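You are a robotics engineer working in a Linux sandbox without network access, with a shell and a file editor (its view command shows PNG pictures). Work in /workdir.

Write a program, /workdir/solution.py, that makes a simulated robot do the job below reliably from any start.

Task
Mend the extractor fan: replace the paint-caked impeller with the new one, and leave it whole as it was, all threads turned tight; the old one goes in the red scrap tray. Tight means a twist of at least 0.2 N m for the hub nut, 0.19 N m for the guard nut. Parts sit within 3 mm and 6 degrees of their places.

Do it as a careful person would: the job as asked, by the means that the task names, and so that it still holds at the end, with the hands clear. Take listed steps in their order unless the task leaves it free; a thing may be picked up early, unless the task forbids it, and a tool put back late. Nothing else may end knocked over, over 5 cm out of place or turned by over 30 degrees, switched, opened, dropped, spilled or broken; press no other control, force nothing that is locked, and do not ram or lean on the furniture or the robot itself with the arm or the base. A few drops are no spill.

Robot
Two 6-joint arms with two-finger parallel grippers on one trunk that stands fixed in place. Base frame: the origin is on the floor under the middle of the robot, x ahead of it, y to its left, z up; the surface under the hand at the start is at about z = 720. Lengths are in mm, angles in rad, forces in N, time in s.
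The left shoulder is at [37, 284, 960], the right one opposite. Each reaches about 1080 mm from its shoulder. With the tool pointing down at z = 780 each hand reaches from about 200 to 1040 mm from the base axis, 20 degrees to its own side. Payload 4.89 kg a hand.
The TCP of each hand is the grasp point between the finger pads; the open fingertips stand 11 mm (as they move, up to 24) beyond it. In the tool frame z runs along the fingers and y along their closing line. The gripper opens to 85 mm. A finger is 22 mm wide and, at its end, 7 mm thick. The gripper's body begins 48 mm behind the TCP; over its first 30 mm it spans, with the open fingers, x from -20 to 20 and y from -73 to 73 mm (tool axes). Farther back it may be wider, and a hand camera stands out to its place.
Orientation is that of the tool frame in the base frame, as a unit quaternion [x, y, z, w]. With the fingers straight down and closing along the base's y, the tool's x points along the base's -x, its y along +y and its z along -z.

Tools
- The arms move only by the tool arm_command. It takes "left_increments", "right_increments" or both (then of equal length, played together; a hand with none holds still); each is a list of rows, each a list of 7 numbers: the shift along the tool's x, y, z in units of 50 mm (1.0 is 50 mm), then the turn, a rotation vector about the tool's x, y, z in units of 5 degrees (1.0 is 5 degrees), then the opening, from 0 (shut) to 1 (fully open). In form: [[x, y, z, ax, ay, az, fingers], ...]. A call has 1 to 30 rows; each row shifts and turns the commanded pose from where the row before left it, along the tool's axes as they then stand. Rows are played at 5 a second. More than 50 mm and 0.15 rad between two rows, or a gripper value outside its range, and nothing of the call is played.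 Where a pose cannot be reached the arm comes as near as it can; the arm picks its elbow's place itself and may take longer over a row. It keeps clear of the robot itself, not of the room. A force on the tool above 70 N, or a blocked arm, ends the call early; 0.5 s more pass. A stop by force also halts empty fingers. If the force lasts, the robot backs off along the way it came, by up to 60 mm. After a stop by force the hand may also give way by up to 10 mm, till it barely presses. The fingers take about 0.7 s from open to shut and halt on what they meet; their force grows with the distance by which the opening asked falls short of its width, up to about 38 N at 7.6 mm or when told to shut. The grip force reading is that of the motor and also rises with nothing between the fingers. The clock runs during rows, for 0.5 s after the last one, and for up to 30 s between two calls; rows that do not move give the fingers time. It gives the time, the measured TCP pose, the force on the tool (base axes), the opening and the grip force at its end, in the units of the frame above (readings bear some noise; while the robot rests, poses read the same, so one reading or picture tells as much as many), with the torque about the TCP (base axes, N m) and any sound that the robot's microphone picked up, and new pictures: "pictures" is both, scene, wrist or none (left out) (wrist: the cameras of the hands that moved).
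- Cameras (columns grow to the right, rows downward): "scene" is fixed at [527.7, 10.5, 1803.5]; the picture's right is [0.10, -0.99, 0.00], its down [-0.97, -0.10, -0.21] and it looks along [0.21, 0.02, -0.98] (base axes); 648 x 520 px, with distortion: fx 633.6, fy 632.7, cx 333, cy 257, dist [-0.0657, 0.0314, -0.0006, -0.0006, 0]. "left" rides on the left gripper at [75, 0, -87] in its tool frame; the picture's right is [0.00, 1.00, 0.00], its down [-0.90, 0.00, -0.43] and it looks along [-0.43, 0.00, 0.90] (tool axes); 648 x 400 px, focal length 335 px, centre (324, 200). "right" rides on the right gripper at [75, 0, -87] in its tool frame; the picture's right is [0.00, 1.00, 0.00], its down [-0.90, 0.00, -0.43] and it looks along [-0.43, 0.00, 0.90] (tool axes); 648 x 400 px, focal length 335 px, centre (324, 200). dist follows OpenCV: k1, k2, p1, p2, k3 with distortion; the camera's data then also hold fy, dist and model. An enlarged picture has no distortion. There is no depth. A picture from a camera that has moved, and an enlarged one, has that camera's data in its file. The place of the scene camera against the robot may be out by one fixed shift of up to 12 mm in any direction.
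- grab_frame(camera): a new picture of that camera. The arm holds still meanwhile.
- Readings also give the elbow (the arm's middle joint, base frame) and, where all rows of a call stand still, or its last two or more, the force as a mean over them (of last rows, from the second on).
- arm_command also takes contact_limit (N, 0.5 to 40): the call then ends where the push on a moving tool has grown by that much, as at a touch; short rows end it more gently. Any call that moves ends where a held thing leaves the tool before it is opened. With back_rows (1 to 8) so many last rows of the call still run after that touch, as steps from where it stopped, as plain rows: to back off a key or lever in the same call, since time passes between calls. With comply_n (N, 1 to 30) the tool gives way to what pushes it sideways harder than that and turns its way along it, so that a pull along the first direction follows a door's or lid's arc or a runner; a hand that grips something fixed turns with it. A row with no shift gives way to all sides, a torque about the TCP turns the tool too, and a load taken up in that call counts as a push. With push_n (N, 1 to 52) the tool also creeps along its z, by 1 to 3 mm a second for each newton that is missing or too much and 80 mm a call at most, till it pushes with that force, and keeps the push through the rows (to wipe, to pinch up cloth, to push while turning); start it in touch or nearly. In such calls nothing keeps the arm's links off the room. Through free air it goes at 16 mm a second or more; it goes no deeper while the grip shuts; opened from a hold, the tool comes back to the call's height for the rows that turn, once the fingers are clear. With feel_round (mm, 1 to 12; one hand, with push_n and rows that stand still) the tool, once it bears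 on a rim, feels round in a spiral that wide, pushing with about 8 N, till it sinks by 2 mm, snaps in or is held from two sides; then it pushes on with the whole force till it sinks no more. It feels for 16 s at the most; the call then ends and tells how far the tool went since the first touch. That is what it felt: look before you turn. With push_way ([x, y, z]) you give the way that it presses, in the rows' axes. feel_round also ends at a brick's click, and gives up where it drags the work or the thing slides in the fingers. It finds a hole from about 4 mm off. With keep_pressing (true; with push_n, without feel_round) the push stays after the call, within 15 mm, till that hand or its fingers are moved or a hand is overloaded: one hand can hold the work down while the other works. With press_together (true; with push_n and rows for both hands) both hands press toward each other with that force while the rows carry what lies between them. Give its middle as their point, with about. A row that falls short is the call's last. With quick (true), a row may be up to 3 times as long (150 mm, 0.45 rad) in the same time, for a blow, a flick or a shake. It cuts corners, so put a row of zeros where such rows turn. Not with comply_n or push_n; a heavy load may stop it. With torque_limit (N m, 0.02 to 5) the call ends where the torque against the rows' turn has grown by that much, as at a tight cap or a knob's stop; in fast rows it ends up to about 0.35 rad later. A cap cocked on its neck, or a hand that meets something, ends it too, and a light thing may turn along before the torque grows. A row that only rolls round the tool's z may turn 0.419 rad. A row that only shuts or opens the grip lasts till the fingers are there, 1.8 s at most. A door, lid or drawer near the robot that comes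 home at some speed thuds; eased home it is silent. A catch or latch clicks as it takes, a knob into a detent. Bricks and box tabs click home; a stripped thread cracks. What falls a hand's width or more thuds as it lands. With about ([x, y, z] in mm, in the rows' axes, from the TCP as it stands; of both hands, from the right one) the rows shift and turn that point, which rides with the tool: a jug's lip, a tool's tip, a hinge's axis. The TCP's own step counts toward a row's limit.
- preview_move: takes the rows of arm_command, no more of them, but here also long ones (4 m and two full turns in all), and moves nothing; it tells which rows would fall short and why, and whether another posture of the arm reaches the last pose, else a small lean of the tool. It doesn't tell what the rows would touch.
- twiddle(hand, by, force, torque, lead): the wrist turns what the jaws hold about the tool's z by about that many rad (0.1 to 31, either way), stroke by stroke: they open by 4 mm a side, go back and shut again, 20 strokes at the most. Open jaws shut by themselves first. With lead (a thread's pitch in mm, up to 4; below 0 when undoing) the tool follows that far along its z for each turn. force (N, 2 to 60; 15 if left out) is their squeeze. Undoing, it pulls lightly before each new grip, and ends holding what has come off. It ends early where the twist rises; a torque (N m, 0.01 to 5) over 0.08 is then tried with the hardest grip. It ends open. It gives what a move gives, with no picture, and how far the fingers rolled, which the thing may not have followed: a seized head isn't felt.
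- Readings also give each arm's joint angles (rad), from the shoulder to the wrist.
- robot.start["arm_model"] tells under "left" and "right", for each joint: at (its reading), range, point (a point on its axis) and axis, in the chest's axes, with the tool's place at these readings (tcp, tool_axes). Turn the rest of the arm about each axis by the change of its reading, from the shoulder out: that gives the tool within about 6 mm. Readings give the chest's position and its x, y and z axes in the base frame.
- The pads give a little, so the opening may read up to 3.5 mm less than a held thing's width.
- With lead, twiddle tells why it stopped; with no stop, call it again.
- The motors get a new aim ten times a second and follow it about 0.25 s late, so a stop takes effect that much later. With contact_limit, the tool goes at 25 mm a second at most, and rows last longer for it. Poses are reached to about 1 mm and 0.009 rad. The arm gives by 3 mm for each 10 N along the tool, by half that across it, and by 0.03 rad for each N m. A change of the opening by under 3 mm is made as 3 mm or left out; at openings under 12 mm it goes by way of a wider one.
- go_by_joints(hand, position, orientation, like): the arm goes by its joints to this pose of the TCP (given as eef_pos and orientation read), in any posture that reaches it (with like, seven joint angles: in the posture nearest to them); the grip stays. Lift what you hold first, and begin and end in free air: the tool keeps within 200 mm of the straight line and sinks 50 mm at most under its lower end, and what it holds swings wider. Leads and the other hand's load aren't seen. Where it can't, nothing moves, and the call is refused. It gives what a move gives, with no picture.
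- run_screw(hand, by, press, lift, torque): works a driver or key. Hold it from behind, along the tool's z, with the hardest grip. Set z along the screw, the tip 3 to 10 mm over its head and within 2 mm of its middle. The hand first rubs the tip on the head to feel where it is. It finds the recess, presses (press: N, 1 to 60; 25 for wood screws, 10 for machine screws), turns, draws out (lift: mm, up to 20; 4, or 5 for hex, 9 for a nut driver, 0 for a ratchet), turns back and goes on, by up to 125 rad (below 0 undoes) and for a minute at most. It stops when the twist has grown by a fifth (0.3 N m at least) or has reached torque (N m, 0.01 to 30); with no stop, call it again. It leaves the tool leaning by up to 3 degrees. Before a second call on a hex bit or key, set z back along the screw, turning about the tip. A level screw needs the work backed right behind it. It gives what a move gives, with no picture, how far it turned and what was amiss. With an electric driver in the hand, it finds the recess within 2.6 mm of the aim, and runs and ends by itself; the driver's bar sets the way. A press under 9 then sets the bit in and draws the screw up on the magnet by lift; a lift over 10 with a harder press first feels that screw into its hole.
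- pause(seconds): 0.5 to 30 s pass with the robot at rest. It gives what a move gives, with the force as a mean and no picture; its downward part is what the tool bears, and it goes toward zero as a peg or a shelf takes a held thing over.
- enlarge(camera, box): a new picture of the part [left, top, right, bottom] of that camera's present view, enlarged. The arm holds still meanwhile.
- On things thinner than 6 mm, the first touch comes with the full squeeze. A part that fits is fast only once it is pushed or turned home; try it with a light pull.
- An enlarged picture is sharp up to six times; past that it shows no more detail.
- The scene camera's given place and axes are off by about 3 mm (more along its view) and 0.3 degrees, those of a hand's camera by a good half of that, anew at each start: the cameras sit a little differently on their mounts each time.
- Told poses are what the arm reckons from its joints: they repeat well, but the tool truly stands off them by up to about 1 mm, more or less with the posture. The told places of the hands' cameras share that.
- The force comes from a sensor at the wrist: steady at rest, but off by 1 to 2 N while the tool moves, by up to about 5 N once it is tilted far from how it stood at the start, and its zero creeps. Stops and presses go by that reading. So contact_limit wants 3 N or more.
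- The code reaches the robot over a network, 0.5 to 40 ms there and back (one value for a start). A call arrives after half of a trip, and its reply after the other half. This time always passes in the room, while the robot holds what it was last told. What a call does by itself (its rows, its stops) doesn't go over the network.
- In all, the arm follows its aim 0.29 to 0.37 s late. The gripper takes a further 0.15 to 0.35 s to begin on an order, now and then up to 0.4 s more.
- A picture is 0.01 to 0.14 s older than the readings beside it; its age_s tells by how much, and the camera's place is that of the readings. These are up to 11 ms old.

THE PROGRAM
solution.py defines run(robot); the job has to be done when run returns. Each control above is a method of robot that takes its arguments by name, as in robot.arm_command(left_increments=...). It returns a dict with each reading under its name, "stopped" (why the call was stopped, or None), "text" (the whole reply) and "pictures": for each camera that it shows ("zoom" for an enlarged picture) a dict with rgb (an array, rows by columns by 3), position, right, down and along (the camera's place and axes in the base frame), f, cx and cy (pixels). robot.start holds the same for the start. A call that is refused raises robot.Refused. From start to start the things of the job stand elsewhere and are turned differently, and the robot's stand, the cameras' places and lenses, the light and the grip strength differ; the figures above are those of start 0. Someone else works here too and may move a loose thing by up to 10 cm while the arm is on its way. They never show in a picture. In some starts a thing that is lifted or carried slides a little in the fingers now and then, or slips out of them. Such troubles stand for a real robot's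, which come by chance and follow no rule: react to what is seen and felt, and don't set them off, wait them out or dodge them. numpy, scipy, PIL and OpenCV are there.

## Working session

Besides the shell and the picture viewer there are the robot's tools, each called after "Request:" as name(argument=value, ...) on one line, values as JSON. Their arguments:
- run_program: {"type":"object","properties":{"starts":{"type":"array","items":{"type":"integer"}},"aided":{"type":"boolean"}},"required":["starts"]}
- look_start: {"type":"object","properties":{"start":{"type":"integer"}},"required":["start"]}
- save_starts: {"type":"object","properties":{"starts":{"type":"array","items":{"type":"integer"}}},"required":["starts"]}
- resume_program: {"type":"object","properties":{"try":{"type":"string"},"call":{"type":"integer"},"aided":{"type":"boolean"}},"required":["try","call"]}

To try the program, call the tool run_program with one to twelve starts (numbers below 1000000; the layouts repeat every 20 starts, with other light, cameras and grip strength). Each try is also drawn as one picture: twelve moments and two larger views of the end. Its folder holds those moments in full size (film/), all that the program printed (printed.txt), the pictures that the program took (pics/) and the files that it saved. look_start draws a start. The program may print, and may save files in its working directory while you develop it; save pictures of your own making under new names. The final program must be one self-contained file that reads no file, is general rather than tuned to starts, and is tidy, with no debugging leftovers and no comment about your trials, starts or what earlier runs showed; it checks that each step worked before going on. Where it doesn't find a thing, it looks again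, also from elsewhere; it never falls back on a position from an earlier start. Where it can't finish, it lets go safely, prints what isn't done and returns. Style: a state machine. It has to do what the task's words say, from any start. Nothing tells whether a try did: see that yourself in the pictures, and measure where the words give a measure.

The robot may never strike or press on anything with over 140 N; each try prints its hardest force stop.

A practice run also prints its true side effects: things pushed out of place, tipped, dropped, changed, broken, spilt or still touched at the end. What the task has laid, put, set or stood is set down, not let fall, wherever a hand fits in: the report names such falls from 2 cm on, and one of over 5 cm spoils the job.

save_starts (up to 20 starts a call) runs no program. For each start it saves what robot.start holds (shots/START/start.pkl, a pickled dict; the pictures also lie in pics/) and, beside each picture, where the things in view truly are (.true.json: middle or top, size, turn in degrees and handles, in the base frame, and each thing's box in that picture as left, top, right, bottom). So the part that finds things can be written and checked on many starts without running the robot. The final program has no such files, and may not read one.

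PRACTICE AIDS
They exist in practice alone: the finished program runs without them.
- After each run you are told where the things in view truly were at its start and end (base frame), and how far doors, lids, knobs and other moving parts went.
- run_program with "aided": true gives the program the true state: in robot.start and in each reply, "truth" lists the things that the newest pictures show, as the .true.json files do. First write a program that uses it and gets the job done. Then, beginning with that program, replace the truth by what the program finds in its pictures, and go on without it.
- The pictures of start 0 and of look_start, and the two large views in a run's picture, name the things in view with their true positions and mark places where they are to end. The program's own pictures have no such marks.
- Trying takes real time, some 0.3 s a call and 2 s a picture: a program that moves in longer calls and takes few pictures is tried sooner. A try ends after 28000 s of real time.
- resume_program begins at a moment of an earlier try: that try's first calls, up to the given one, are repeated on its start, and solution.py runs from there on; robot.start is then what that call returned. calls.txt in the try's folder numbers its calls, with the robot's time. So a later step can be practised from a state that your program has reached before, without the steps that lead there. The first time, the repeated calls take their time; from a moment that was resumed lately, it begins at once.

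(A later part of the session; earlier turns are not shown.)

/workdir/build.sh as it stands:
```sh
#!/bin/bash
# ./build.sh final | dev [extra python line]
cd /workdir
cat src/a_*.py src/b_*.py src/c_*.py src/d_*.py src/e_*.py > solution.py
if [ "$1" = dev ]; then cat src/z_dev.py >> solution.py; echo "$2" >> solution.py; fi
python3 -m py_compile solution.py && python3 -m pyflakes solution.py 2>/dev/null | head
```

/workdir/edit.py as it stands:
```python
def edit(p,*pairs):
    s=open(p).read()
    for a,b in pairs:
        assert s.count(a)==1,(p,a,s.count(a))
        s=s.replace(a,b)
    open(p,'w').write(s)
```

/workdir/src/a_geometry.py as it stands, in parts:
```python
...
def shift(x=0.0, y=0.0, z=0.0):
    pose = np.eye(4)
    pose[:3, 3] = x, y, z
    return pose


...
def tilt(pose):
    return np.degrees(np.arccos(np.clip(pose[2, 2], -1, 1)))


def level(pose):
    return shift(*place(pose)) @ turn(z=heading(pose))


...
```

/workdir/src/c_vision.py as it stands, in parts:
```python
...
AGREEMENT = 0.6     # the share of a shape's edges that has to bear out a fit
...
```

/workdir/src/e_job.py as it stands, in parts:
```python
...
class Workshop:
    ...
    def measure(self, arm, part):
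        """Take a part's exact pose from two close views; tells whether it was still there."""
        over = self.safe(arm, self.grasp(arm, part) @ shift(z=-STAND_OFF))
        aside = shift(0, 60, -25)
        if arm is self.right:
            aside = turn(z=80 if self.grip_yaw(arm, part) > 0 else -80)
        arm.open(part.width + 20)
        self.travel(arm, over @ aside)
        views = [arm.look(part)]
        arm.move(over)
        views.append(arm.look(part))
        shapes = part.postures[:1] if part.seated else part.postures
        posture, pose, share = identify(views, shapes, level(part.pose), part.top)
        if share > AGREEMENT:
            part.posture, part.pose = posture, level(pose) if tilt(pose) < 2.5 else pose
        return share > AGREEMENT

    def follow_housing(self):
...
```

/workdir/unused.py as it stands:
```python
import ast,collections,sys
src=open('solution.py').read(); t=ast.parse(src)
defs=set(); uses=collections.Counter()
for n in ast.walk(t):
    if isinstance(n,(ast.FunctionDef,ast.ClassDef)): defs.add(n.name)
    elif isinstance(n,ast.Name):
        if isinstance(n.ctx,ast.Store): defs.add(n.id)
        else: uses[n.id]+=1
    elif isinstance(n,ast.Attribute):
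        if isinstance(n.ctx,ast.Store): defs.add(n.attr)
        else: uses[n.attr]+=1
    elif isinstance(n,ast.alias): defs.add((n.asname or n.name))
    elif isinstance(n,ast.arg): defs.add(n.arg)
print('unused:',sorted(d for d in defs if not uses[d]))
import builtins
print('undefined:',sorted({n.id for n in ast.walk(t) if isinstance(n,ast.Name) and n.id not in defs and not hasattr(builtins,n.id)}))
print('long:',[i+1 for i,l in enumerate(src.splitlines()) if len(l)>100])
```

```bash
cd /workdir && cat src/a_geometry.py src/b_shapes.py src/d_arm.py
```

```text
"""Replace the impeller of the extractor fan.

The guard nuts, the guard, the hub nut and the old impeller come off in turn; the old impeller goes
into the scrap tray, and the fan is built up again round the new one. Parts are found by fitting
their edges in the hand cameras' pictures; seats and threads are checked by touch, pull and twist.
"""

from contextlib import suppress
from dataclasses import dataclass
from functools import partial

import cv2
import numpy as np
from scipy.ndimage import maximum_filter1d
from scipy.optimize import least_squares
from scipy.spatial.transform import Rotation

# ---------------------------------------------------------------------------------------------
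# Geometry. Poses are 4 x 4 matrices; lengths are in mm and angles in degrees.
# ---------------------------------------------------------------------------------------------

inv = np.linalg.inv


def shift(x=0.0, y=0.0, z=0.0):
    pose = np.eye(4)
    pose[:3, 3] = x, y, z
    return pose


def turn(x=0.0, y=0.0, z=0.0):
    pose = np.eye(4)
    pose[:3, :3] = Rotation.from_rotvec([x, y, z], degrees=True).as_matrix()
    return pose


def nudge(six):
    return shift(*six[:3]) @ turn(*six[3:])


def place(pose):
    return pose[:3, 3].copy()


def rotvec(pose):
    return Rotation.from_matrix(pose[:3, :3]).as_rotvec(degrees=True)


def heading(pose):
    return np.degrees(np.arctan2(pose[1, 0], pose[0, 0]))


def tilt(pose):
    return np.degrees(np.arccos(np.clip(pose[2, 2], -1, 1)))


def level(pose):
    return shift(*place(pose)) @ turn(z=heading(pose))


def apply(pose, points):
    return np.asarray(points, float) @ pose[:3, :3].T + pose[:3, 3]


def apart(a, b):
    """Distance between two poses as seen from above."""
    return np.hypot(*(a[:2, 3] - b[:2, 3]))


def line(start, goal, pace):
    """Poses from after start up to goal, at most pace and 8 degrees apart."""
    offset, swing = place(goal) - place(start), rotvec(inv(start) @ goal)
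    count = int(max(np.linalg.norm(offset) / pace, np.linalg.norm(swing) / 8)) + 1
    return [shift(*offset * share) @ start @ turn(*swing * share)
            for share in np.arange(1, count + 1) / count]


def wrap(angle, period=360.0):
    return (angle + period / 2) % period - period / 2


def unit(vectors):
    return vectors / np.maximum(np.linalg.norm(vectors, axis=-1, keepdims=True), 1e-9)


# ---------------------------------------------------------------------------------------------
# Shapes. Each part has its origin under its middle, on what it stands on.
# ---------------------------------------------------------------------------------------------

STUD_SPAN = 86.0
PLATE_TOP = 4.0
RING_TOP, STUD_TOP = 74.0, 83.0
MOTOR_TOP, SHAFT_TOP = 28.0, 59.0
TAB_TOP, BOSS_TOP = 3.0, 18.0
NUT_TOP, KNURL, HUB_TOP = 16.0, 11.0, 24.0
BORE, COLLAR = 3.3, 8.0
TRAY_FLOOR, TRAY_TOP = 4.0, 30.0
UPRIGHT, UPSIDE_DOWN, ON_SIDE = range(3)


def circle(radius, z, count, x=0.0):
    """Edge points as rows of place and direction."""
    angle = np.linspace(0, 2 * np.pi, count, endpoint=False)
    cos, sin, zero = np.cos(angle), np.sin(angle), np.zeros(count)
    return np.column_stack([x + radius * cos, radius * sin, zero + z, -sin, cos, zero])


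def chain(corners, spacing):
    corners = np.array(corners, float)
    rows = []
    for start, end in zip(corners, corners[1:]):
        count = max(1, round(np.linalg.norm(end - start) / spacing))
        rows += [[*(start + (end - start) * (i + 0.5) / count), *unit(end - start)]
                 for i in range(count)]
    return np.array(rows)


def moved(pose, edges):
    return np.hstack([apply(pose, edges[:, :3]), edges[:, 3:] @ pose[:3, :3].T])


def repeated(edges, count):
    return np.vstack([moved(turn(z=360 * i / count), edges) for i in range(count)])


class Shape:
    """The edges of a part, and upright cylinders (x, radius, top) of it that may hide them."""

    def __init__(self, edges, period, solids=()):
        self.edges = np.vstack(edges)
        self.period = period
        self.solids = solids
        self.radius = np.hypot(*self.edges[:, :2].T).max()

    def shown_to(self, eye):
        points = self.edges[:, :3]
        ray = eye - points
        shown = np.ones(len(points), bool)
        for x, radius, top in self.solids:
            rise = np.clip((top - points[:, 2]) / np.maximum(ray[:, 2], 1), 0, 1)
            path = points[:, :2] + np.linspace(0, 1, 12)[:, None, None] * rise[:, None] * ray[:, :2]
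            inside = (np.linalg.norm(path - [x, 0], axis=2) < radius).any(axis=0)
            shown &= ~(inside & (points[:, 2] < top - 2))
        return shown


class LyingNut(Shape):
    """A nut on its side, collar towards -x. Only its outline shows, which moves with the eye."""

    def __init__(self, radius):
        self.drums = [(radius + 0.8, 0.5, KNURL - 0.5), (COLLAR, KNURL - 1, NUT_TOP)]
        self.axis = shift(KNURL / 2, 0, radius) @ turn(y=-90)
        edges = []
        for r, low, high in self.drums:
            flank = chain([(r, 0, low), (r, 0, high)], 2)
            edges += [circle(r, low, 36), circle(r, high, 36), repeated(flank, 24)]
        super().__init__([moved(self.axis, np.vstack(edges))], 360)

    def shown_to(self, eye):
        points = apply(inv(self.axis), self.edges[:, :3])
        rays = unit(apply(inv(self.axis), eye) - points)
        x, y, z = (points + np.arange(-28, 28, 0.7)[:, None, None] * rays).T
        out = np.hypot(x, y)
        inside = [(out < r - 0.12) & (z > low) & (z < high) for r, low, high in self.drums]
        return ~np.any(inside, axis=(0, 2))


def stray(shape, a, b):
    """How far the edges of a shape lie apart between two poses, at the most."""
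    points = shape.edges[:, :3] if shape.period else [[0, 0, 0], [0, 0, NUT_TOP]]
    return np.linalg.norm(apply(a, points) - apply(b, points), axis=1).max()


def blade_edges():
    half = [(20, 8.6), (49.6, 18.1), (52, 18.3), (55, 17.5), (58.4, 14.5), (60.8, 8.9), (62.1, 2)]
    outline = half + [(u, -v) for u, v in reversed(half)]
    return repeated(chain([(u, v, 8.6 + 0.28 * v) for u, v in outline], 6), 5)


def box_edges(x, y, z, corner):
    return repeated(np.vstack([chain([(x, corner - y, z), (x, y - corner, z)], 6),
                               chain([(x - corner, y, z), (corner - x, y, z)], 6)]), 2)


def nut_edges(radius):
    return np.vstack([circle(BORE, NUT_TOP, 24), circle(radius, NUT_TOP, 36)])


def nut_postures(radius):
    """A nut standing on its collar, as it should; upside down; and on its side."""
    underside = [circle(BORE, NUT_TOP, 24), circle(COLLAR, NUT_TOP, 28), circle(radius, KNURL, 36)]
    return [Shape([nut_edges(radius)], None), Shape(underside, None, [(0, COLLAR + 0.5, NUT_TOP)]),
            LyingNut(radius)]


def on_studs(edges, z):
    return repeated(moved(shift(STUD_SPAN, 0, z), edges), 2)


PLATE_EDGES = box_edges(100, 80, PLATE_TOP, 3)
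TAB_EDGES = np.vstack([circle(4.0, 0, 20),
                       chain([(-10, 9.8, 0), (12, 9.8, 0), (12, -9.8, 0), (-10, -9.8, 0)], 4)])
HOUSING_SOLIDS = [(0, 76, RING_TOP + 5), (STUD_SPAN, 16, RING_TOP + 10),
                  (-STUD_SPAN, 16, RING_TOP + 10)]

CLOSED_FAN = Shape([PLATE_EDGES, on_studs(nut_edges(12.0), RING_TOP + TAB_TOP)], 180,
                   HOUSING_SOLIDS)
BASE_PLATE = Shape([PLATE_EDGES], 180, HOUSING_SOLIDS)
GUARD = Shape([on_studs(TAB_EDGES, TAB_TOP - 0.6), circle(20, BOSS_TOP - 1.6, 40)], 180,
              [(0, 21, BOSS_TOP)])
GUARD_NUT, HUB_NUT = nut_postures(12.0), nut_postures(12.9)
IMPELLER = Shape([blade_edges(), circle(4.3, HUB_TOP, 24), circle(19, HUB_TOP, 40)], 72,
                 [(0, 20, HUB_TOP)])
TRAY = Shape([box_edges(82, 82, TRAY_TOP, 12)], 90)


# ---------------------------------------------------------------------------------------------
# Parts and arms.
# ---------------------------------------------------------------------------------------------

DOWN = turn(y=180)
STROKE_END = 157.5
TOUCH, YIELD = 4.0, 1.0     # N


class Setback(Exception):
    """A step went wrong in a way that a fresh attempt may mend."""


@dataclass(eq=False)
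class Part:
    name: str
    postures: list              # the shapes that it may show, the proper one first
    top: float
    red: bool = None
    width: float = 0.0          # between the fingers
    depth: float = 0.0          # of the fingertips under its top
    seat: np.ndarray = None     # its place in the housing
    peg: float = 0.0            # top of the stud or shaft that it goes over, in the housing
    spot: tuple = None          # where it is put aside, from the fan
    seated: bool = False
    pose: np.ndarray = None     # where it was last known to be
    posture: int = 0

    @property
    def shape(self):
        return self.postures[self.posture]

    @property
    def height(self):
        """Of its highest point, over the floor."""
        lean = self.shape.radius * np.sin(np.radians(tilt(self.pose)))
        return place(self.pose)[2] + self.top + lean

    def hull(self, pose):
        """Points of a body that encloses the part."""
        edges = self.shape.edges[:, :3] * [1, 1, 0]
        rim = circle(0.75 * self.shape.radius, 0, 16)[:, :3]
        foot = np.vstack([edges + 3 * unit(edges), rim])
        up = np.array([0, 0, self.top])
        return apply(pose, np.vstack([foot, foot + up / 2, edges / 2 + up]))


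class Arm:
    """An arm with its gripper and its camera.

    stance is the tool's orientation at work, heel how far its lowest point lies off its axis.
    """

    def __init__(self, robot, side, stance, heel, home):
        self.robot, self.side, self.stance, self.heel = robot, side, stance, heel
        self.reply = start = robot.start
        self.base = np.add(start["chest position"], start["arm_model"][side]["point"][0])
        self.home = shift(*home) @ stance
        self.aim = self.pose
        self.opening = 1.0
        self.mount = inv(self.pose) @ told_camera(start["pictures"][side])
        self.finder = View(start["pictures"][side], np.eye(4), self.gap, self.mount)
        self.load, self.held, self.span = None, None, None

    def reading(self, name):
        return self.reply[f"{self.side}_{name}"]

    @property
    def pose(self):
        pose = shift(*self.reading("eef_pos"))
        pose[:3, :3] = Rotation.from_quat(self.reading("orientation")).as_matrix()
        return pose

    @property
    def gap(self):
        return self.reading("finger_gap")

    @property
    def roll(self):
        return np.degrees(self.reading("joint angles")[-1])

    @property
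    def yaw(self):
        return heading(self.aim @ inv(self.stance))

    @property
    def torque(self):
        return self.reading("wrist_torque")[2]

    def pause(self):
        self.reply = self.robot.pause(seconds=0.5)

    def play(self, poses, **options):
        """Go through poses, one to a row; tells whether a limit in options ended the move."""
        poses = [self.aim] + [shift(*place(pose).round(1) - place(pose)) @ pose for pose in poses]
        steps = [inv(a) @ b for a, b in zip(poses, poses[1:])]
        rows = [[*(place(step) / 50).tolist(), *(rotvec(step) / 5).tolist(), float(self.opening)]
                for step in steps]
        for first in range(0, len(rows), 30):
            self.reply = self.robot.arm_command(
                **{f"{self.side}_increments": rows[first:first + 30]}, pictures="none", **options)
            if self.reply["stopped"]:
                break
        stopped = self.reply["stopped"]
        self.aim = self.pose if stopped or "comply_n" in options else poses[-1]
        if self.load:
            self.check_load(stopped)
        if stopped and not any(option.endswith("limit") for option in options):
            raise Setback(f"the {self.side} arm was {stopped}")
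        return bool(stopped)

    def check_load(self, stopped):
        part = self.load
        part.pose = self.pose @ self.held
        if stopped and "left the tool" in stopped:
            self.pause()
        if self.gap < self.span - 7:
            self.load, part.seated = None, False
            raise Setback(f"the {part.name} slipped out of the fingers")

    def move(self, *goals, pace=40.0, **options):
        """Go through the goals in straight lines, by at most pace in each row."""
        poses = [self.aim]
        for goal in goals:
            poses += line(poses[-1], goal, pace)
        return self.play(poses[1:], **options)

    def rise(self, height, **options):
        return self.move(shift(z=height) @ self.aim, **options)

    def settle(self, goal):
        """Come down on a goal several times, each time with the mean error so far taken out."""
        for count in (2, 3, 4):
            self.move(shift(z=8) @ goal, goal, pace=15)
            error = inv(self.aim) @ self.pose
            self.aim = self.aim @ nudge(np.append(place(error), rotvec(error)) / count)
        self.move(goal)

    def twist(self, angle, lead=0.0, **options):
        """Roll the wrist, clockwise as the tool looks, and advance by lead for each full turn."""
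        angles = np.linspace(0, angle, int(abs(angle) / 23) + 2)[1:]
        poses = [self.aim @ shift(z=lead * a / 360) @ turn(z=a) for a in angles]
        return self.play(poses, **options)

    def roll_to(self, roll, lead=0.0, **options):
        return self.twist(roll - self.roll, lead, **options)

    def open(self, gap, **options):
        self.load, opening = None, min(gap / 85, 1.0)
        if opening != self.opening:
            self.opening = opening
            self.play([self.aim], **options)

    def shut_on(self, part):
        self.open(0, comply_n=YIELD)
        narrowest = NUT_TOP if part.posture == ON_SIDE else part.width
        if not narrowest - 5 < self.gap < part.width + 5:
            raise Setback(f"the fingers missed the {part.name}")
        self.load, self.held, self.span = part, inv(self.pose) @ part.pose, self.gap

    def look(self, part=None):
        """A view from the hand's camera; of a part, enlarged round its last known place."""
        self.pause()
        if part is None:
            picture = self.robot.grab_frame(camera=self.side)["pictures"][self.side]
        else:
            middle = apply(inv(self.pose) @ part.pose, [0, 0, part.top])
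            half = (part.shape.radius + 14) * self.finder.scale(middle) * np.array([1.62, 1])
            size = np.array(self.finder.open.shape[::-1])
            half = np.minimum(half, size / 2)
            centre = np.clip(self.finder.project(middle), half, size - half)
            box = [int(edge) for edge in (*(centre - half), *(centre + half))]
            picture = self.robot.enlarge(camera=self.side, box=box)["pictures"]["zoom"]
        view = View(picture, self.pose, self.gap, self.mount)
        if self.load and self.load is not part:
            view.cover(self.load.hull(self.load.pose))
        return view
```

```bash
cd /workdir && cat src/c_vision.py src/z_dev.py; cat edit.py
```

```text
# ---------------------------------------------------------------------------------------------
# Vision: a coarse search for a shape on a level plane, then a fit of its edges in the picture.
# ---------------------------------------------------------------------------------------------

MOUNT_SLACK = (2, 2, 2, 0.25, 0.25, 0.25)
FREE = (5, 5, 5, 6, 6, 4)
ROUGH = (5, 5, 5, 1, 1, 3)
FLAT = (3, 3, 0.01, 0.01, 0.01, 2)
SNUG = (1.5, 1.5, 0.2, 0.3, 0.3, 3)
AGREEMENT = 0.6     # the share of a shape's edges that has to bear out a fit
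BRIGHTNESS_AND_HUE = np.array([[1 / 3, 1 / 3, 1 / 3], [0.8, -0.8, 0], [0, -0.8, 0.8]], np.float32)


def finger_reach(gap):
    """How far the fingertips stand beyond the TCP at this opening."""
    return np.interp(gap, [0, 26, 38, 47, 60, 85], [24.3, 23.8, 22.8, 21.4, 18.9, 11])


def finger_outlines(tip, half):
    """Pad, finger and knuckle, each as its half width and its corners in the tool's y and z."""
    return [(11, [(half - 1, tip), (half + 8, tip), (half - 1, tip - 42), (half + 8, tip - 42)]),
            (7, [(half, tip - 11), (half + 14, tip - 11), (half + 16, tip - 42), (half, tip - 42)]),
            (15, [(half - 1, tip - 42), (half + 20, tip - 39), (65, -62), (12 + half / 2, -62)])]


def told_camera(picture):
    camera = shift(*picture["position"])
    axes = np.column_stack([picture[name] for name in ("right", "down", "along")])
    camera[:3, :3] = Rotation.from_matrix(axes).as_matrix()
    return camera


class View:
    """A hand camera's picture, with the camera's pose and a mask of what the fingers hide."""

    def __init__(self, picture, tool, gap, mount):
        self.rgb = np.asarray(picture["rgb"], np.float32)
        self.image = cv2.GaussianBlur(self.rgb @ BRIGHTNESS_AND_HUE.T, (0, 0), 0.8)
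        self.focal = picture["f"]
        self.centre = np.array([picture["cx"], picture["cy"]]) - 0.5
        self.tool, self.camera = tool, tool @ mount
        self.world = inv(self.camera)
        self.open = np.ones(self.rgb.shape[:2], np.float32)
        for x, corners in finger_outlines(finger_reach(gap), gap / 2):
            for side in (1, -1):
                self.cover(apply(tool, [(u, side * y, z) for y, z in corners for u in (x, -x)]))

    def cover(self, points):
        """Mask what a convex body with these corners hides."""
        cv2.fillConvexPoly(self.open, cv2.convexHull(self.project(points).astype(np.int32)), 0)

    def is_red(self, points):
        """Judged against the picture's mean colour, which takes out the camera's cast."""
        pixels = self.project(points)[None]
        colour = self.sample(self.rgb, pixels)[self.shows(pixels)].sum(axis=0)
        red, green, blue = colour / self.rgb.mean(axis=(0, 1))
        return bool(red > 1.5 * max(green, blue))

    def project(self, points):
        local = apply(self.world, points)
        return self.focal * local[..., :2] / np.maximum(local[..., 2:], 1) + self.centre

    @staticmethod
    def sample(image, pixels):
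        return cv2.remap(image, pixels.astype(np.float32), None, cv2.INTER_LINEAR)

    def shows(self, pixels):
        return self.sample(self.open, pixels) > 0.99

    def scale(self, points):
        """Pixels to the mm at these points."""
        return self.focal / np.maximum(apply(self.world, points)[..., 2], 1)

    def edge_map(self, centre, count, cell):
        """Edge directions (as doubled angles) on a level grid about centre, and what is in view."""
        steps = (np.arange(2 * count + 1) - count) * cell
        grid = centre + np.stack(np.broadcast_arrays(steps[:, None], steps, 0.0), axis=-1)
        pixels = self.project(grid)
        blur = max(0.5 * cell * self.scale(centre), 0.3)
        flat = self.sample(cv2.GaussianBlur(self.image, (0, 0), blur), pixels)
        flat /= np.maximum(cv2.blur(flat[..., :1], (5, 5))[..., None], 0) + 25
        dx, dy = (cv2.Sobel(flat, -1, *order, scale=1 / 8) for order in ((0, 1), (1, 0)))
        xx, yy, xy = (dx * dx).sum(-1), (dy * dy).sum(-1), (dx * dy).sum(-1)
        shown = cv2.erode(self.shows(pixels).astype(np.float32), np.ones((3, 3)))
        weight = shown / (xx + yy + 0.02 ** 2)
        return (yy - xx) * weight, -2 * xy * weight, shown


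def search(view, shape, near, radius, swing=180):
    """The best level poses of a shape within radius of a pose, turned by swing at the most."""
    cell = float(np.clip(shape.radius / 20, 0.6, 2.0))
    reach, margin = int(radius / cell) + 1, int(shape.radius / cell) + 2
    heights = np.round(shape.edges[:, 2] / (2 * cell))
    maps = {h: view.edge_map(place(near) + [0, 0, shape.edges[heights == h, 2].mean()],
                             reach + margin, cell) for h in set(heights)}
    span = min(swing, shape.period / 2) if shape.period else 0
    turns = np.linspace(-span, span, 1 + 2 * round(np.radians(span) * shape.radius / (2.4 * cell)))
    size, sight = 2 * reach + 1, place(view.camera) - place(near)
    best, best_heading = np.full((size, size), -1.0), np.zeros((size, size))
    for angle in heading(near) + turns:
        edges = moved(turn(z=angle), shape.edges)
        ways = edges[:, 3:] - edges[:, 5:] * sight / sight[2]
        doubled = 2 * np.arctan2(ways[:, 1], ways[:, 0])
        total, seen = np.zeros((2, size, size), np.float32)
        shown = shape.shown_to(place(inv(shift(*place(near)) @ turn(z=angle)) @ view.camera))
        corners = np.round(edges[:, :2] / cell).astype(int) + margin
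        for (i, j), h, way in zip(corners[shown], heights[shown], doubled[shown]):
            cos, sin, visible = (layer[i:i + size, j:j + size] for layer in maps[h])
            total += cos * np.float32(np.cos(way)) + sin * np.float32(np.sin(way))
            seen += visible
        score = total / np.maximum(seen, 0.6 * shown.sum())
        best_heading[score > best] = angle
        best = np.maximum(best, score)
    found = []
    for _ in range(4):
        i, j = np.unravel_index(best.argmax(), best.shape)
        offset = shift((i - reach) * cell, (j - reach) * cell)
        found.append((best[i, j], offset @ shift(*place(near)) @ turn(z=best_heading[i, j])))
        cv2.circle(best, (int(j), int(i)), max(margin // 2, 3), -1, -1)
    return found


def triangulate(views, poses, height):
    """The last pose, moved to where the rays to a point at this height in each pose cross."""
    points = [apply(pose, [0, 0, height]) for pose in poses]
    rays = [unit(point - place(view.camera)) for view, point in zip(views, points)]
    across = [np.eye(3) - np.outer(ray, ray) for ray in rays]
    crossing = np.linalg.solve(sum(across), sum(a @ point for a, point in zip(across, points)))
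    return shift(*crossing - points[-1]) @ poses[-1]


class Edges:
    """Where a view shows the edges of a shape, looked for within reach of a supposed pose."""

    def __init__(self, view, shape, pose, reach):
        local = shape.edges[shape.shown_to(place(inv(pose) @ view.camera))]
        edges = moved(pose, local)
        pixels, scale = view.project(edges[:, :3]), view.scale(edges[:, :3])
        normal = unit(view.project(edges[:, :3] + 0.1 * edges[:, 3:]) - pixels)[:, ::-1] * [1, -1]
        span = max(reach * np.median(scale), 2.0)
        steps = np.arange(-span - 1, span + 1.01, 0.5)
        lines = pixels[:, None] + steps[:, None] * normal[:, None]
        beside = normal[:, None, ::-1] * [1, -1]
        profile = sum(view.sample(view.image, lines + k * beside) for k in (-1.5, 0, 1.5)) / 3
        slope = np.linalg.norm(profile[:, 2:] - profile[:, :-2], axis=-1)
        strength = slope / (profile[:, 1:-1, 0] + 25)
        peak = (slope[:, 1:-1] >= slope[:, :-2]) & (slope[:, 1:-1] > slope[:, 2:])
        merit = peak * np.sqrt(strength[:, 1:-1]) * np.exp(-(steps[2:-2] / span) ** 2)
        rows, at = np.arange(len(edges)), merit.argmax(axis=1) + 1
        before, top, after = (slope[rows, at + k] for k in (-1, 0, 1))
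        fine = 0.25 * (after - before) / np.maximum(2 * top - before - after, 1e-6)
        visible = view.shows(lines).all(axis=1)
        keep = visible & (merit.max(axis=1) > 0.1)
        self.view, self.visible, self.due = view, visible.sum(), len(local)
        self.points, self.normal, self.scale = local[keep, :3], normal[keep], scale[keep]
        self.pixels = pixels[keep] + (steps[at + 1] + fine)[keep, None] * normal[keep]
        self.noise = np.maximum(0.15, 0.4 / self.scale)

    def misfit(self, pose):
        """How far each edge lies from where this pose puts it, in units of its noise."""
        error = self.view.project(apply(pose, self.points)) - self.pixels
        return (error * self.normal).sum(axis=1) / self.scale / self.noise


def soften(misfit, width):
    """Residuals whose squares level off beyond width, so that stray edges count little."""
    return 0.5 * misfit / np.sqrt(1 + (misfit / width) ** 2)


def fit(views, shape, guess, slack, reaches=(2.5, 1.2, 0.7)):
    """The pose near a guess that suits the views best, and the share of edges that bear it out.

    slack holds the standard deviations of the guess: three shifts, three turns.
    """
    slack, change, pose = np.array(slack, float), np.zeros(6), guess
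    for reach in reaches:
        found = [Edges(view, shape, pose, reach) for view in views]

        def residuals(trial):
            trial_pose = guess @ nudge(trial * slack)
            misfits = np.concatenate([edges.misfit(trial_pose) for edges in found])
            return np.append(soften(misfits, 2 * reach), trial)

        change = least_squares(residuals, change, method="lm").x
        pose = guess @ nudge(change * slack)
    agreeing = sum((np.abs(edges.misfit(pose)) < 2.5).sum() for edges in found)
    return pose, agreeing / sum(max(edges.visible, 0.3 * edges.due) for edges in found)


def identify(views, shapes, near, height):
    """Which of some shapes close views show near a pose: its index, its pose and its share."""
    outcomes = []
    for index, shape in enumerate(shapes):
        scores, poses = zip(*(search(view, shape, near, 12)[0] for view in views))
        pose, share = fit(views, shape, triangulate(views, poses, height), FREE)
        outcomes.append((share + np.mean(scores) / 2, index, pose, share))
    return max(outcomes)[1:]


def calibrate(views, shape, guess, slack):
    """The correction of a camera's mount, and the pose of a shape, on which all views agree."""
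    slack, change = np.concatenate([MOUNT_SLACK, slack]), np.zeros(12)

    def outcome(trial):
        return nudge((trial * slack)[:6]), guess @ nudge((trial * slack)[6:])

    def apparent(trial):
        trim, pose = outcome(trial)
        return [view.tool @ inv(view.tool @ trim) @ pose for view in views]

    def misfits(trial):
        return np.concatenate([edges.misfit(pose) for edges, pose in zip(found, apparent(trial))])

    poses = [fit([view], shape, search(view, shape, guess, 12, 3)[0][1], ROUGH, (3, 1.2))[0]
             for view in views]
    for reach, width in ((0.8, 20), (2.0, 4), (0.8, 1.5)):
        found = [Edges(view, shape, pose, reach) for view, pose in zip(views, poses)]
        change = least_squares(lambda trial: np.append(soften(misfits(trial), width), trial),
                               change, method="lm").x
        poses = apparent(change)
    share = (np.abs(misfits(change)) < 2.5).sum() / max(sum(edges.visible for edges in found), 1)
    return *outcome(change), share




# ======================= development wrapper =======================
import pickle as _pk, time as _tm, traceback as _tb, sys as _sys, os as _os
np.set_printoptions(suppress=True, precision=2, linewidth=220)
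_LOG = open('log.txt', 'w'); _T0 = _tm.time(); _N = [0]; _TRUTH = {}; _CALLS = [0]
_os.makedirs('v', exist_ok=True)
def _log(*a): print(*a, file=_LOG, flush=True)
def _six(P): return np.r_[place(P), tilt(P), heading(P)]
def _note(r):
    seen = {}
    for o in r.get('truth') or []:
        n = o['name']; k = seen[n] = seen.get(n, -1) + 1
        if 'centre' not in o: continue
        v = (*o['centre'], o.get('yaw'), o.get('tilt'))
        if n == 'guard nut': n += str(k)
        if _TRUTH.get(n) != v: _log('            T', n, v)
        _TRUTH[n] = v
def _caller():
    f = _sys._getframe(2); names = []
    while f and len(names) < 3:
        if f.f_code.co_name not in ('_w', 'move', 'rise', 'twist', '_play', '_look', '<lambda>', '<genexpr>', '<listcomp>'): names.append(f.f_code.co_name)
        f = f.f_back
    return '<'.join(names[:2])
_play0 = Arm.play
def _play(self, steps, **o):
    want = steps[-1]
    try: return _play0(self, steps, **o)
    finally:
        r = self.reply
        _log('  #%d %s %-26s t=%.1f n%d' % (_CALLS[0], self.side[0], _caller(), r['clock'], len(steps)), place(self.pose), 'e', (place(self.pose) - place(want)).round(1),
             rotvec(self.pose @ inv(want)).round(1), 'F', self.reading('contact_force'), 'Tz', self.reading('wrist_torque')[2], 'gap', self.gap, 'j6 %.0f' % self.roll, (r['stopped'] or '')[:90])
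        _note(r)
Arm.play = _play
_vinit = View.__init__
def _vi(self, picture, tool, gap, mount):
    _vinit(self, picture, tool, gap, mount); self.n = _N[0]; _N[0] += 1
    p = {k: v for k, v in picture.items() if k != 'rgb'}; p.update(tool=tool, gap=gap, mount=mount, truth=None)
    _pk.dump(p, open('v/%03d.pkl' % self.n, 'wb')); cv2.imwrite('v/%03d.png' % self.n, np.asarray(picture['rgb'])[:, :, ::-1])
View.__init__ = _vi
def _sname(s): return next(k if v is s else '%s[%d]' % (k, v.index(s)) for k, v in globals().items() if v is s or (k.endswith('_NUT') and s in v))
_fit0, _search0, _cal0 = fit, search, calibrate
def fit(views, shape, guess, slack, *a):
    P, q = _fit0(views, shape, guess, slack, *a)
    _log('      fit', _caller(), _sname(shape), 'v', [v.n for v in views], _six(P), 'd', place(P) - place(guess), 'stray %.2f' % stray(shape, P, guess), 'share %.2f' % q)
    _pk.dump(dict(views=[v.n for v in views], shape=_sname(shape), guess=guess, slack=slack, a=a, pose=P, share=q, who=_caller(), open=[v.open > .5 for v in views] if shape in (BASE_PLATE, TRAY) else None), open('fits.pkl', 'ab'))
    return P, q
def search(view, shape, near, radius, swing=180):
    t = _tm.process_time(); c = _search0(view, shape, near, radius, swing)
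    _log('      search', _sname(shape), 'v', view.n, 'near', place(near), 'best', _six(c[0][1]), np.array([s for s, _ in c]), '%.1fs' % (_tm.process_time() - t)); return c
def calibrate(views, shape, guess, slack):
    T, P, q = _cal0(views, shape, guess, slack); _log('      CALIB', place(T), rotvec(T), _six(P), 'share %.2f' % q); return T, P, q
_states0 = Repair.states
def _states(self):
    def w(name, f):
        def g():
            _log('== STATE', name, 'call', _CALLS[0], 'real %.0f' % (_tm.time() - _T0))
            _pk.dump(_snapshot(self, name), open('v/state_%04d.pkl' % _CALLS[0], 'wb'))
            try: f()
            except Exception as e: _log('!! SETBACK', name, ':', repr(e)); raise
        return name, g
    S = [w(*s) for s in _states0(self)]
    if RESUME:
        name = _restore(self, RESUME); S = S[[n for n, _ in S].index(name):]
    if LAST: S = S[:[n for n, _ in S].index(LAST) + 1]
    return S
Repair.states = _states
def _snapshot(s, name):
    return dict(name=name, calls=_CALLS[0], bench=s.bench.tolist(), arms=[(a.aim.tolist(), a.mount.tolist(), float(a.opening)) for a in (s.right, s.left)],
                parts=[(None if p.pose is None else p.pose.tolist(), None if p.seat is None else p.seat.tolist(), p.seated, p.posture) for p in s.parts])
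def _restore(s, d):
    s.bench = np.array(d['bench']); _CALLS[0] = d['calls']
    for a, (aim, m, o) in zip((s.right, s.left), d['arms']): a.aim, a.mount, a.opening = np.array(aim), np.array(m), o
    for p, (pose, seat, seated, sh) in zip(s.parts, d['parts']):
        p.pose = None if pose is None else np.array(pose); p.seat = p.seat if seat is None else np.array(seat); p.seated = seated; p.posture = sh if isinstance(sh, int) else 0
    s.housing.postures = [BASE_PLATE]
    return d['name']
class _Robot:
    def __init__(s, r):
        s._r = r; s.Refused = r.Refused; s.start = dict(r.start)
        if RESUME:
            s.start['pictures'] = {c: r.grab_frame(camera=c)['pictures'][c] for c in ('left', 'right')}
            s.start.update({k: v for k, v in r.pause(seconds=.5).items() if k != 'pictures'})
            s.start.setdefault('arm_model', {'right': {'point': [[60, -420, 0]]}, 'left': {'point': [[60, 420, 0]]}})
    def __getattr__(s, n):
        f = getattr(s._r, n)
        def g(**k): _CALLS[0] += 1; return f(**k)
        return g
_run0 = run
def run(robot):
    _note(robot.start)
    try: _run0(_Robot(robot))
    except Exception: _log(_tb.format_exc()); raise
    _log('== END real %.0f' % (_tm.time() - _T0))
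RESUME = None
LAST = None
def edit(p,*pairs):
    s=open(p).read()
    for a,b in pairs:
        assert s.count(a)==1,(p,a,s.count(a))
        s=s.replace(a,b)
    open(p,'w').write(s)
```

```bash
cd /workdir && cp -r src src_037 && python3 - <<'E'
from edit import edit
edit('src/e_job.py',
("""        if share > AGREEMENT:
            part.posture, part.pose = posture, level(pose) if tilt(pose) < 2.5 else pose
        return share > AGREEMENT
""",
"""        if tilt(pose) < (6 if part in self.nuts else 2.5):      # Too slight to tell from level.
            pose = level(pose @ shift(z=part.top)) @ shift(z=-part.top)
        if share > AGREEMENT:
            part.posture, part.pose = posture, pose
        return share > AGREEMENT
"""))
E
./build.sh dev && python3 unused.py; ls runs | tail -5
```

```text
unused: ['UPSIDE_DOWN', '_', '__getattr__']
undefined: ['e', 'reason']
long: [1168, 1177, 1178, 1184, 1185, 1187, 1191, 1192, 1196, 1198, 1215, 1216, 1219, 1221, 1228, 1230]
037_start95
037_start96
037_start97
037_start98
037_start99
```

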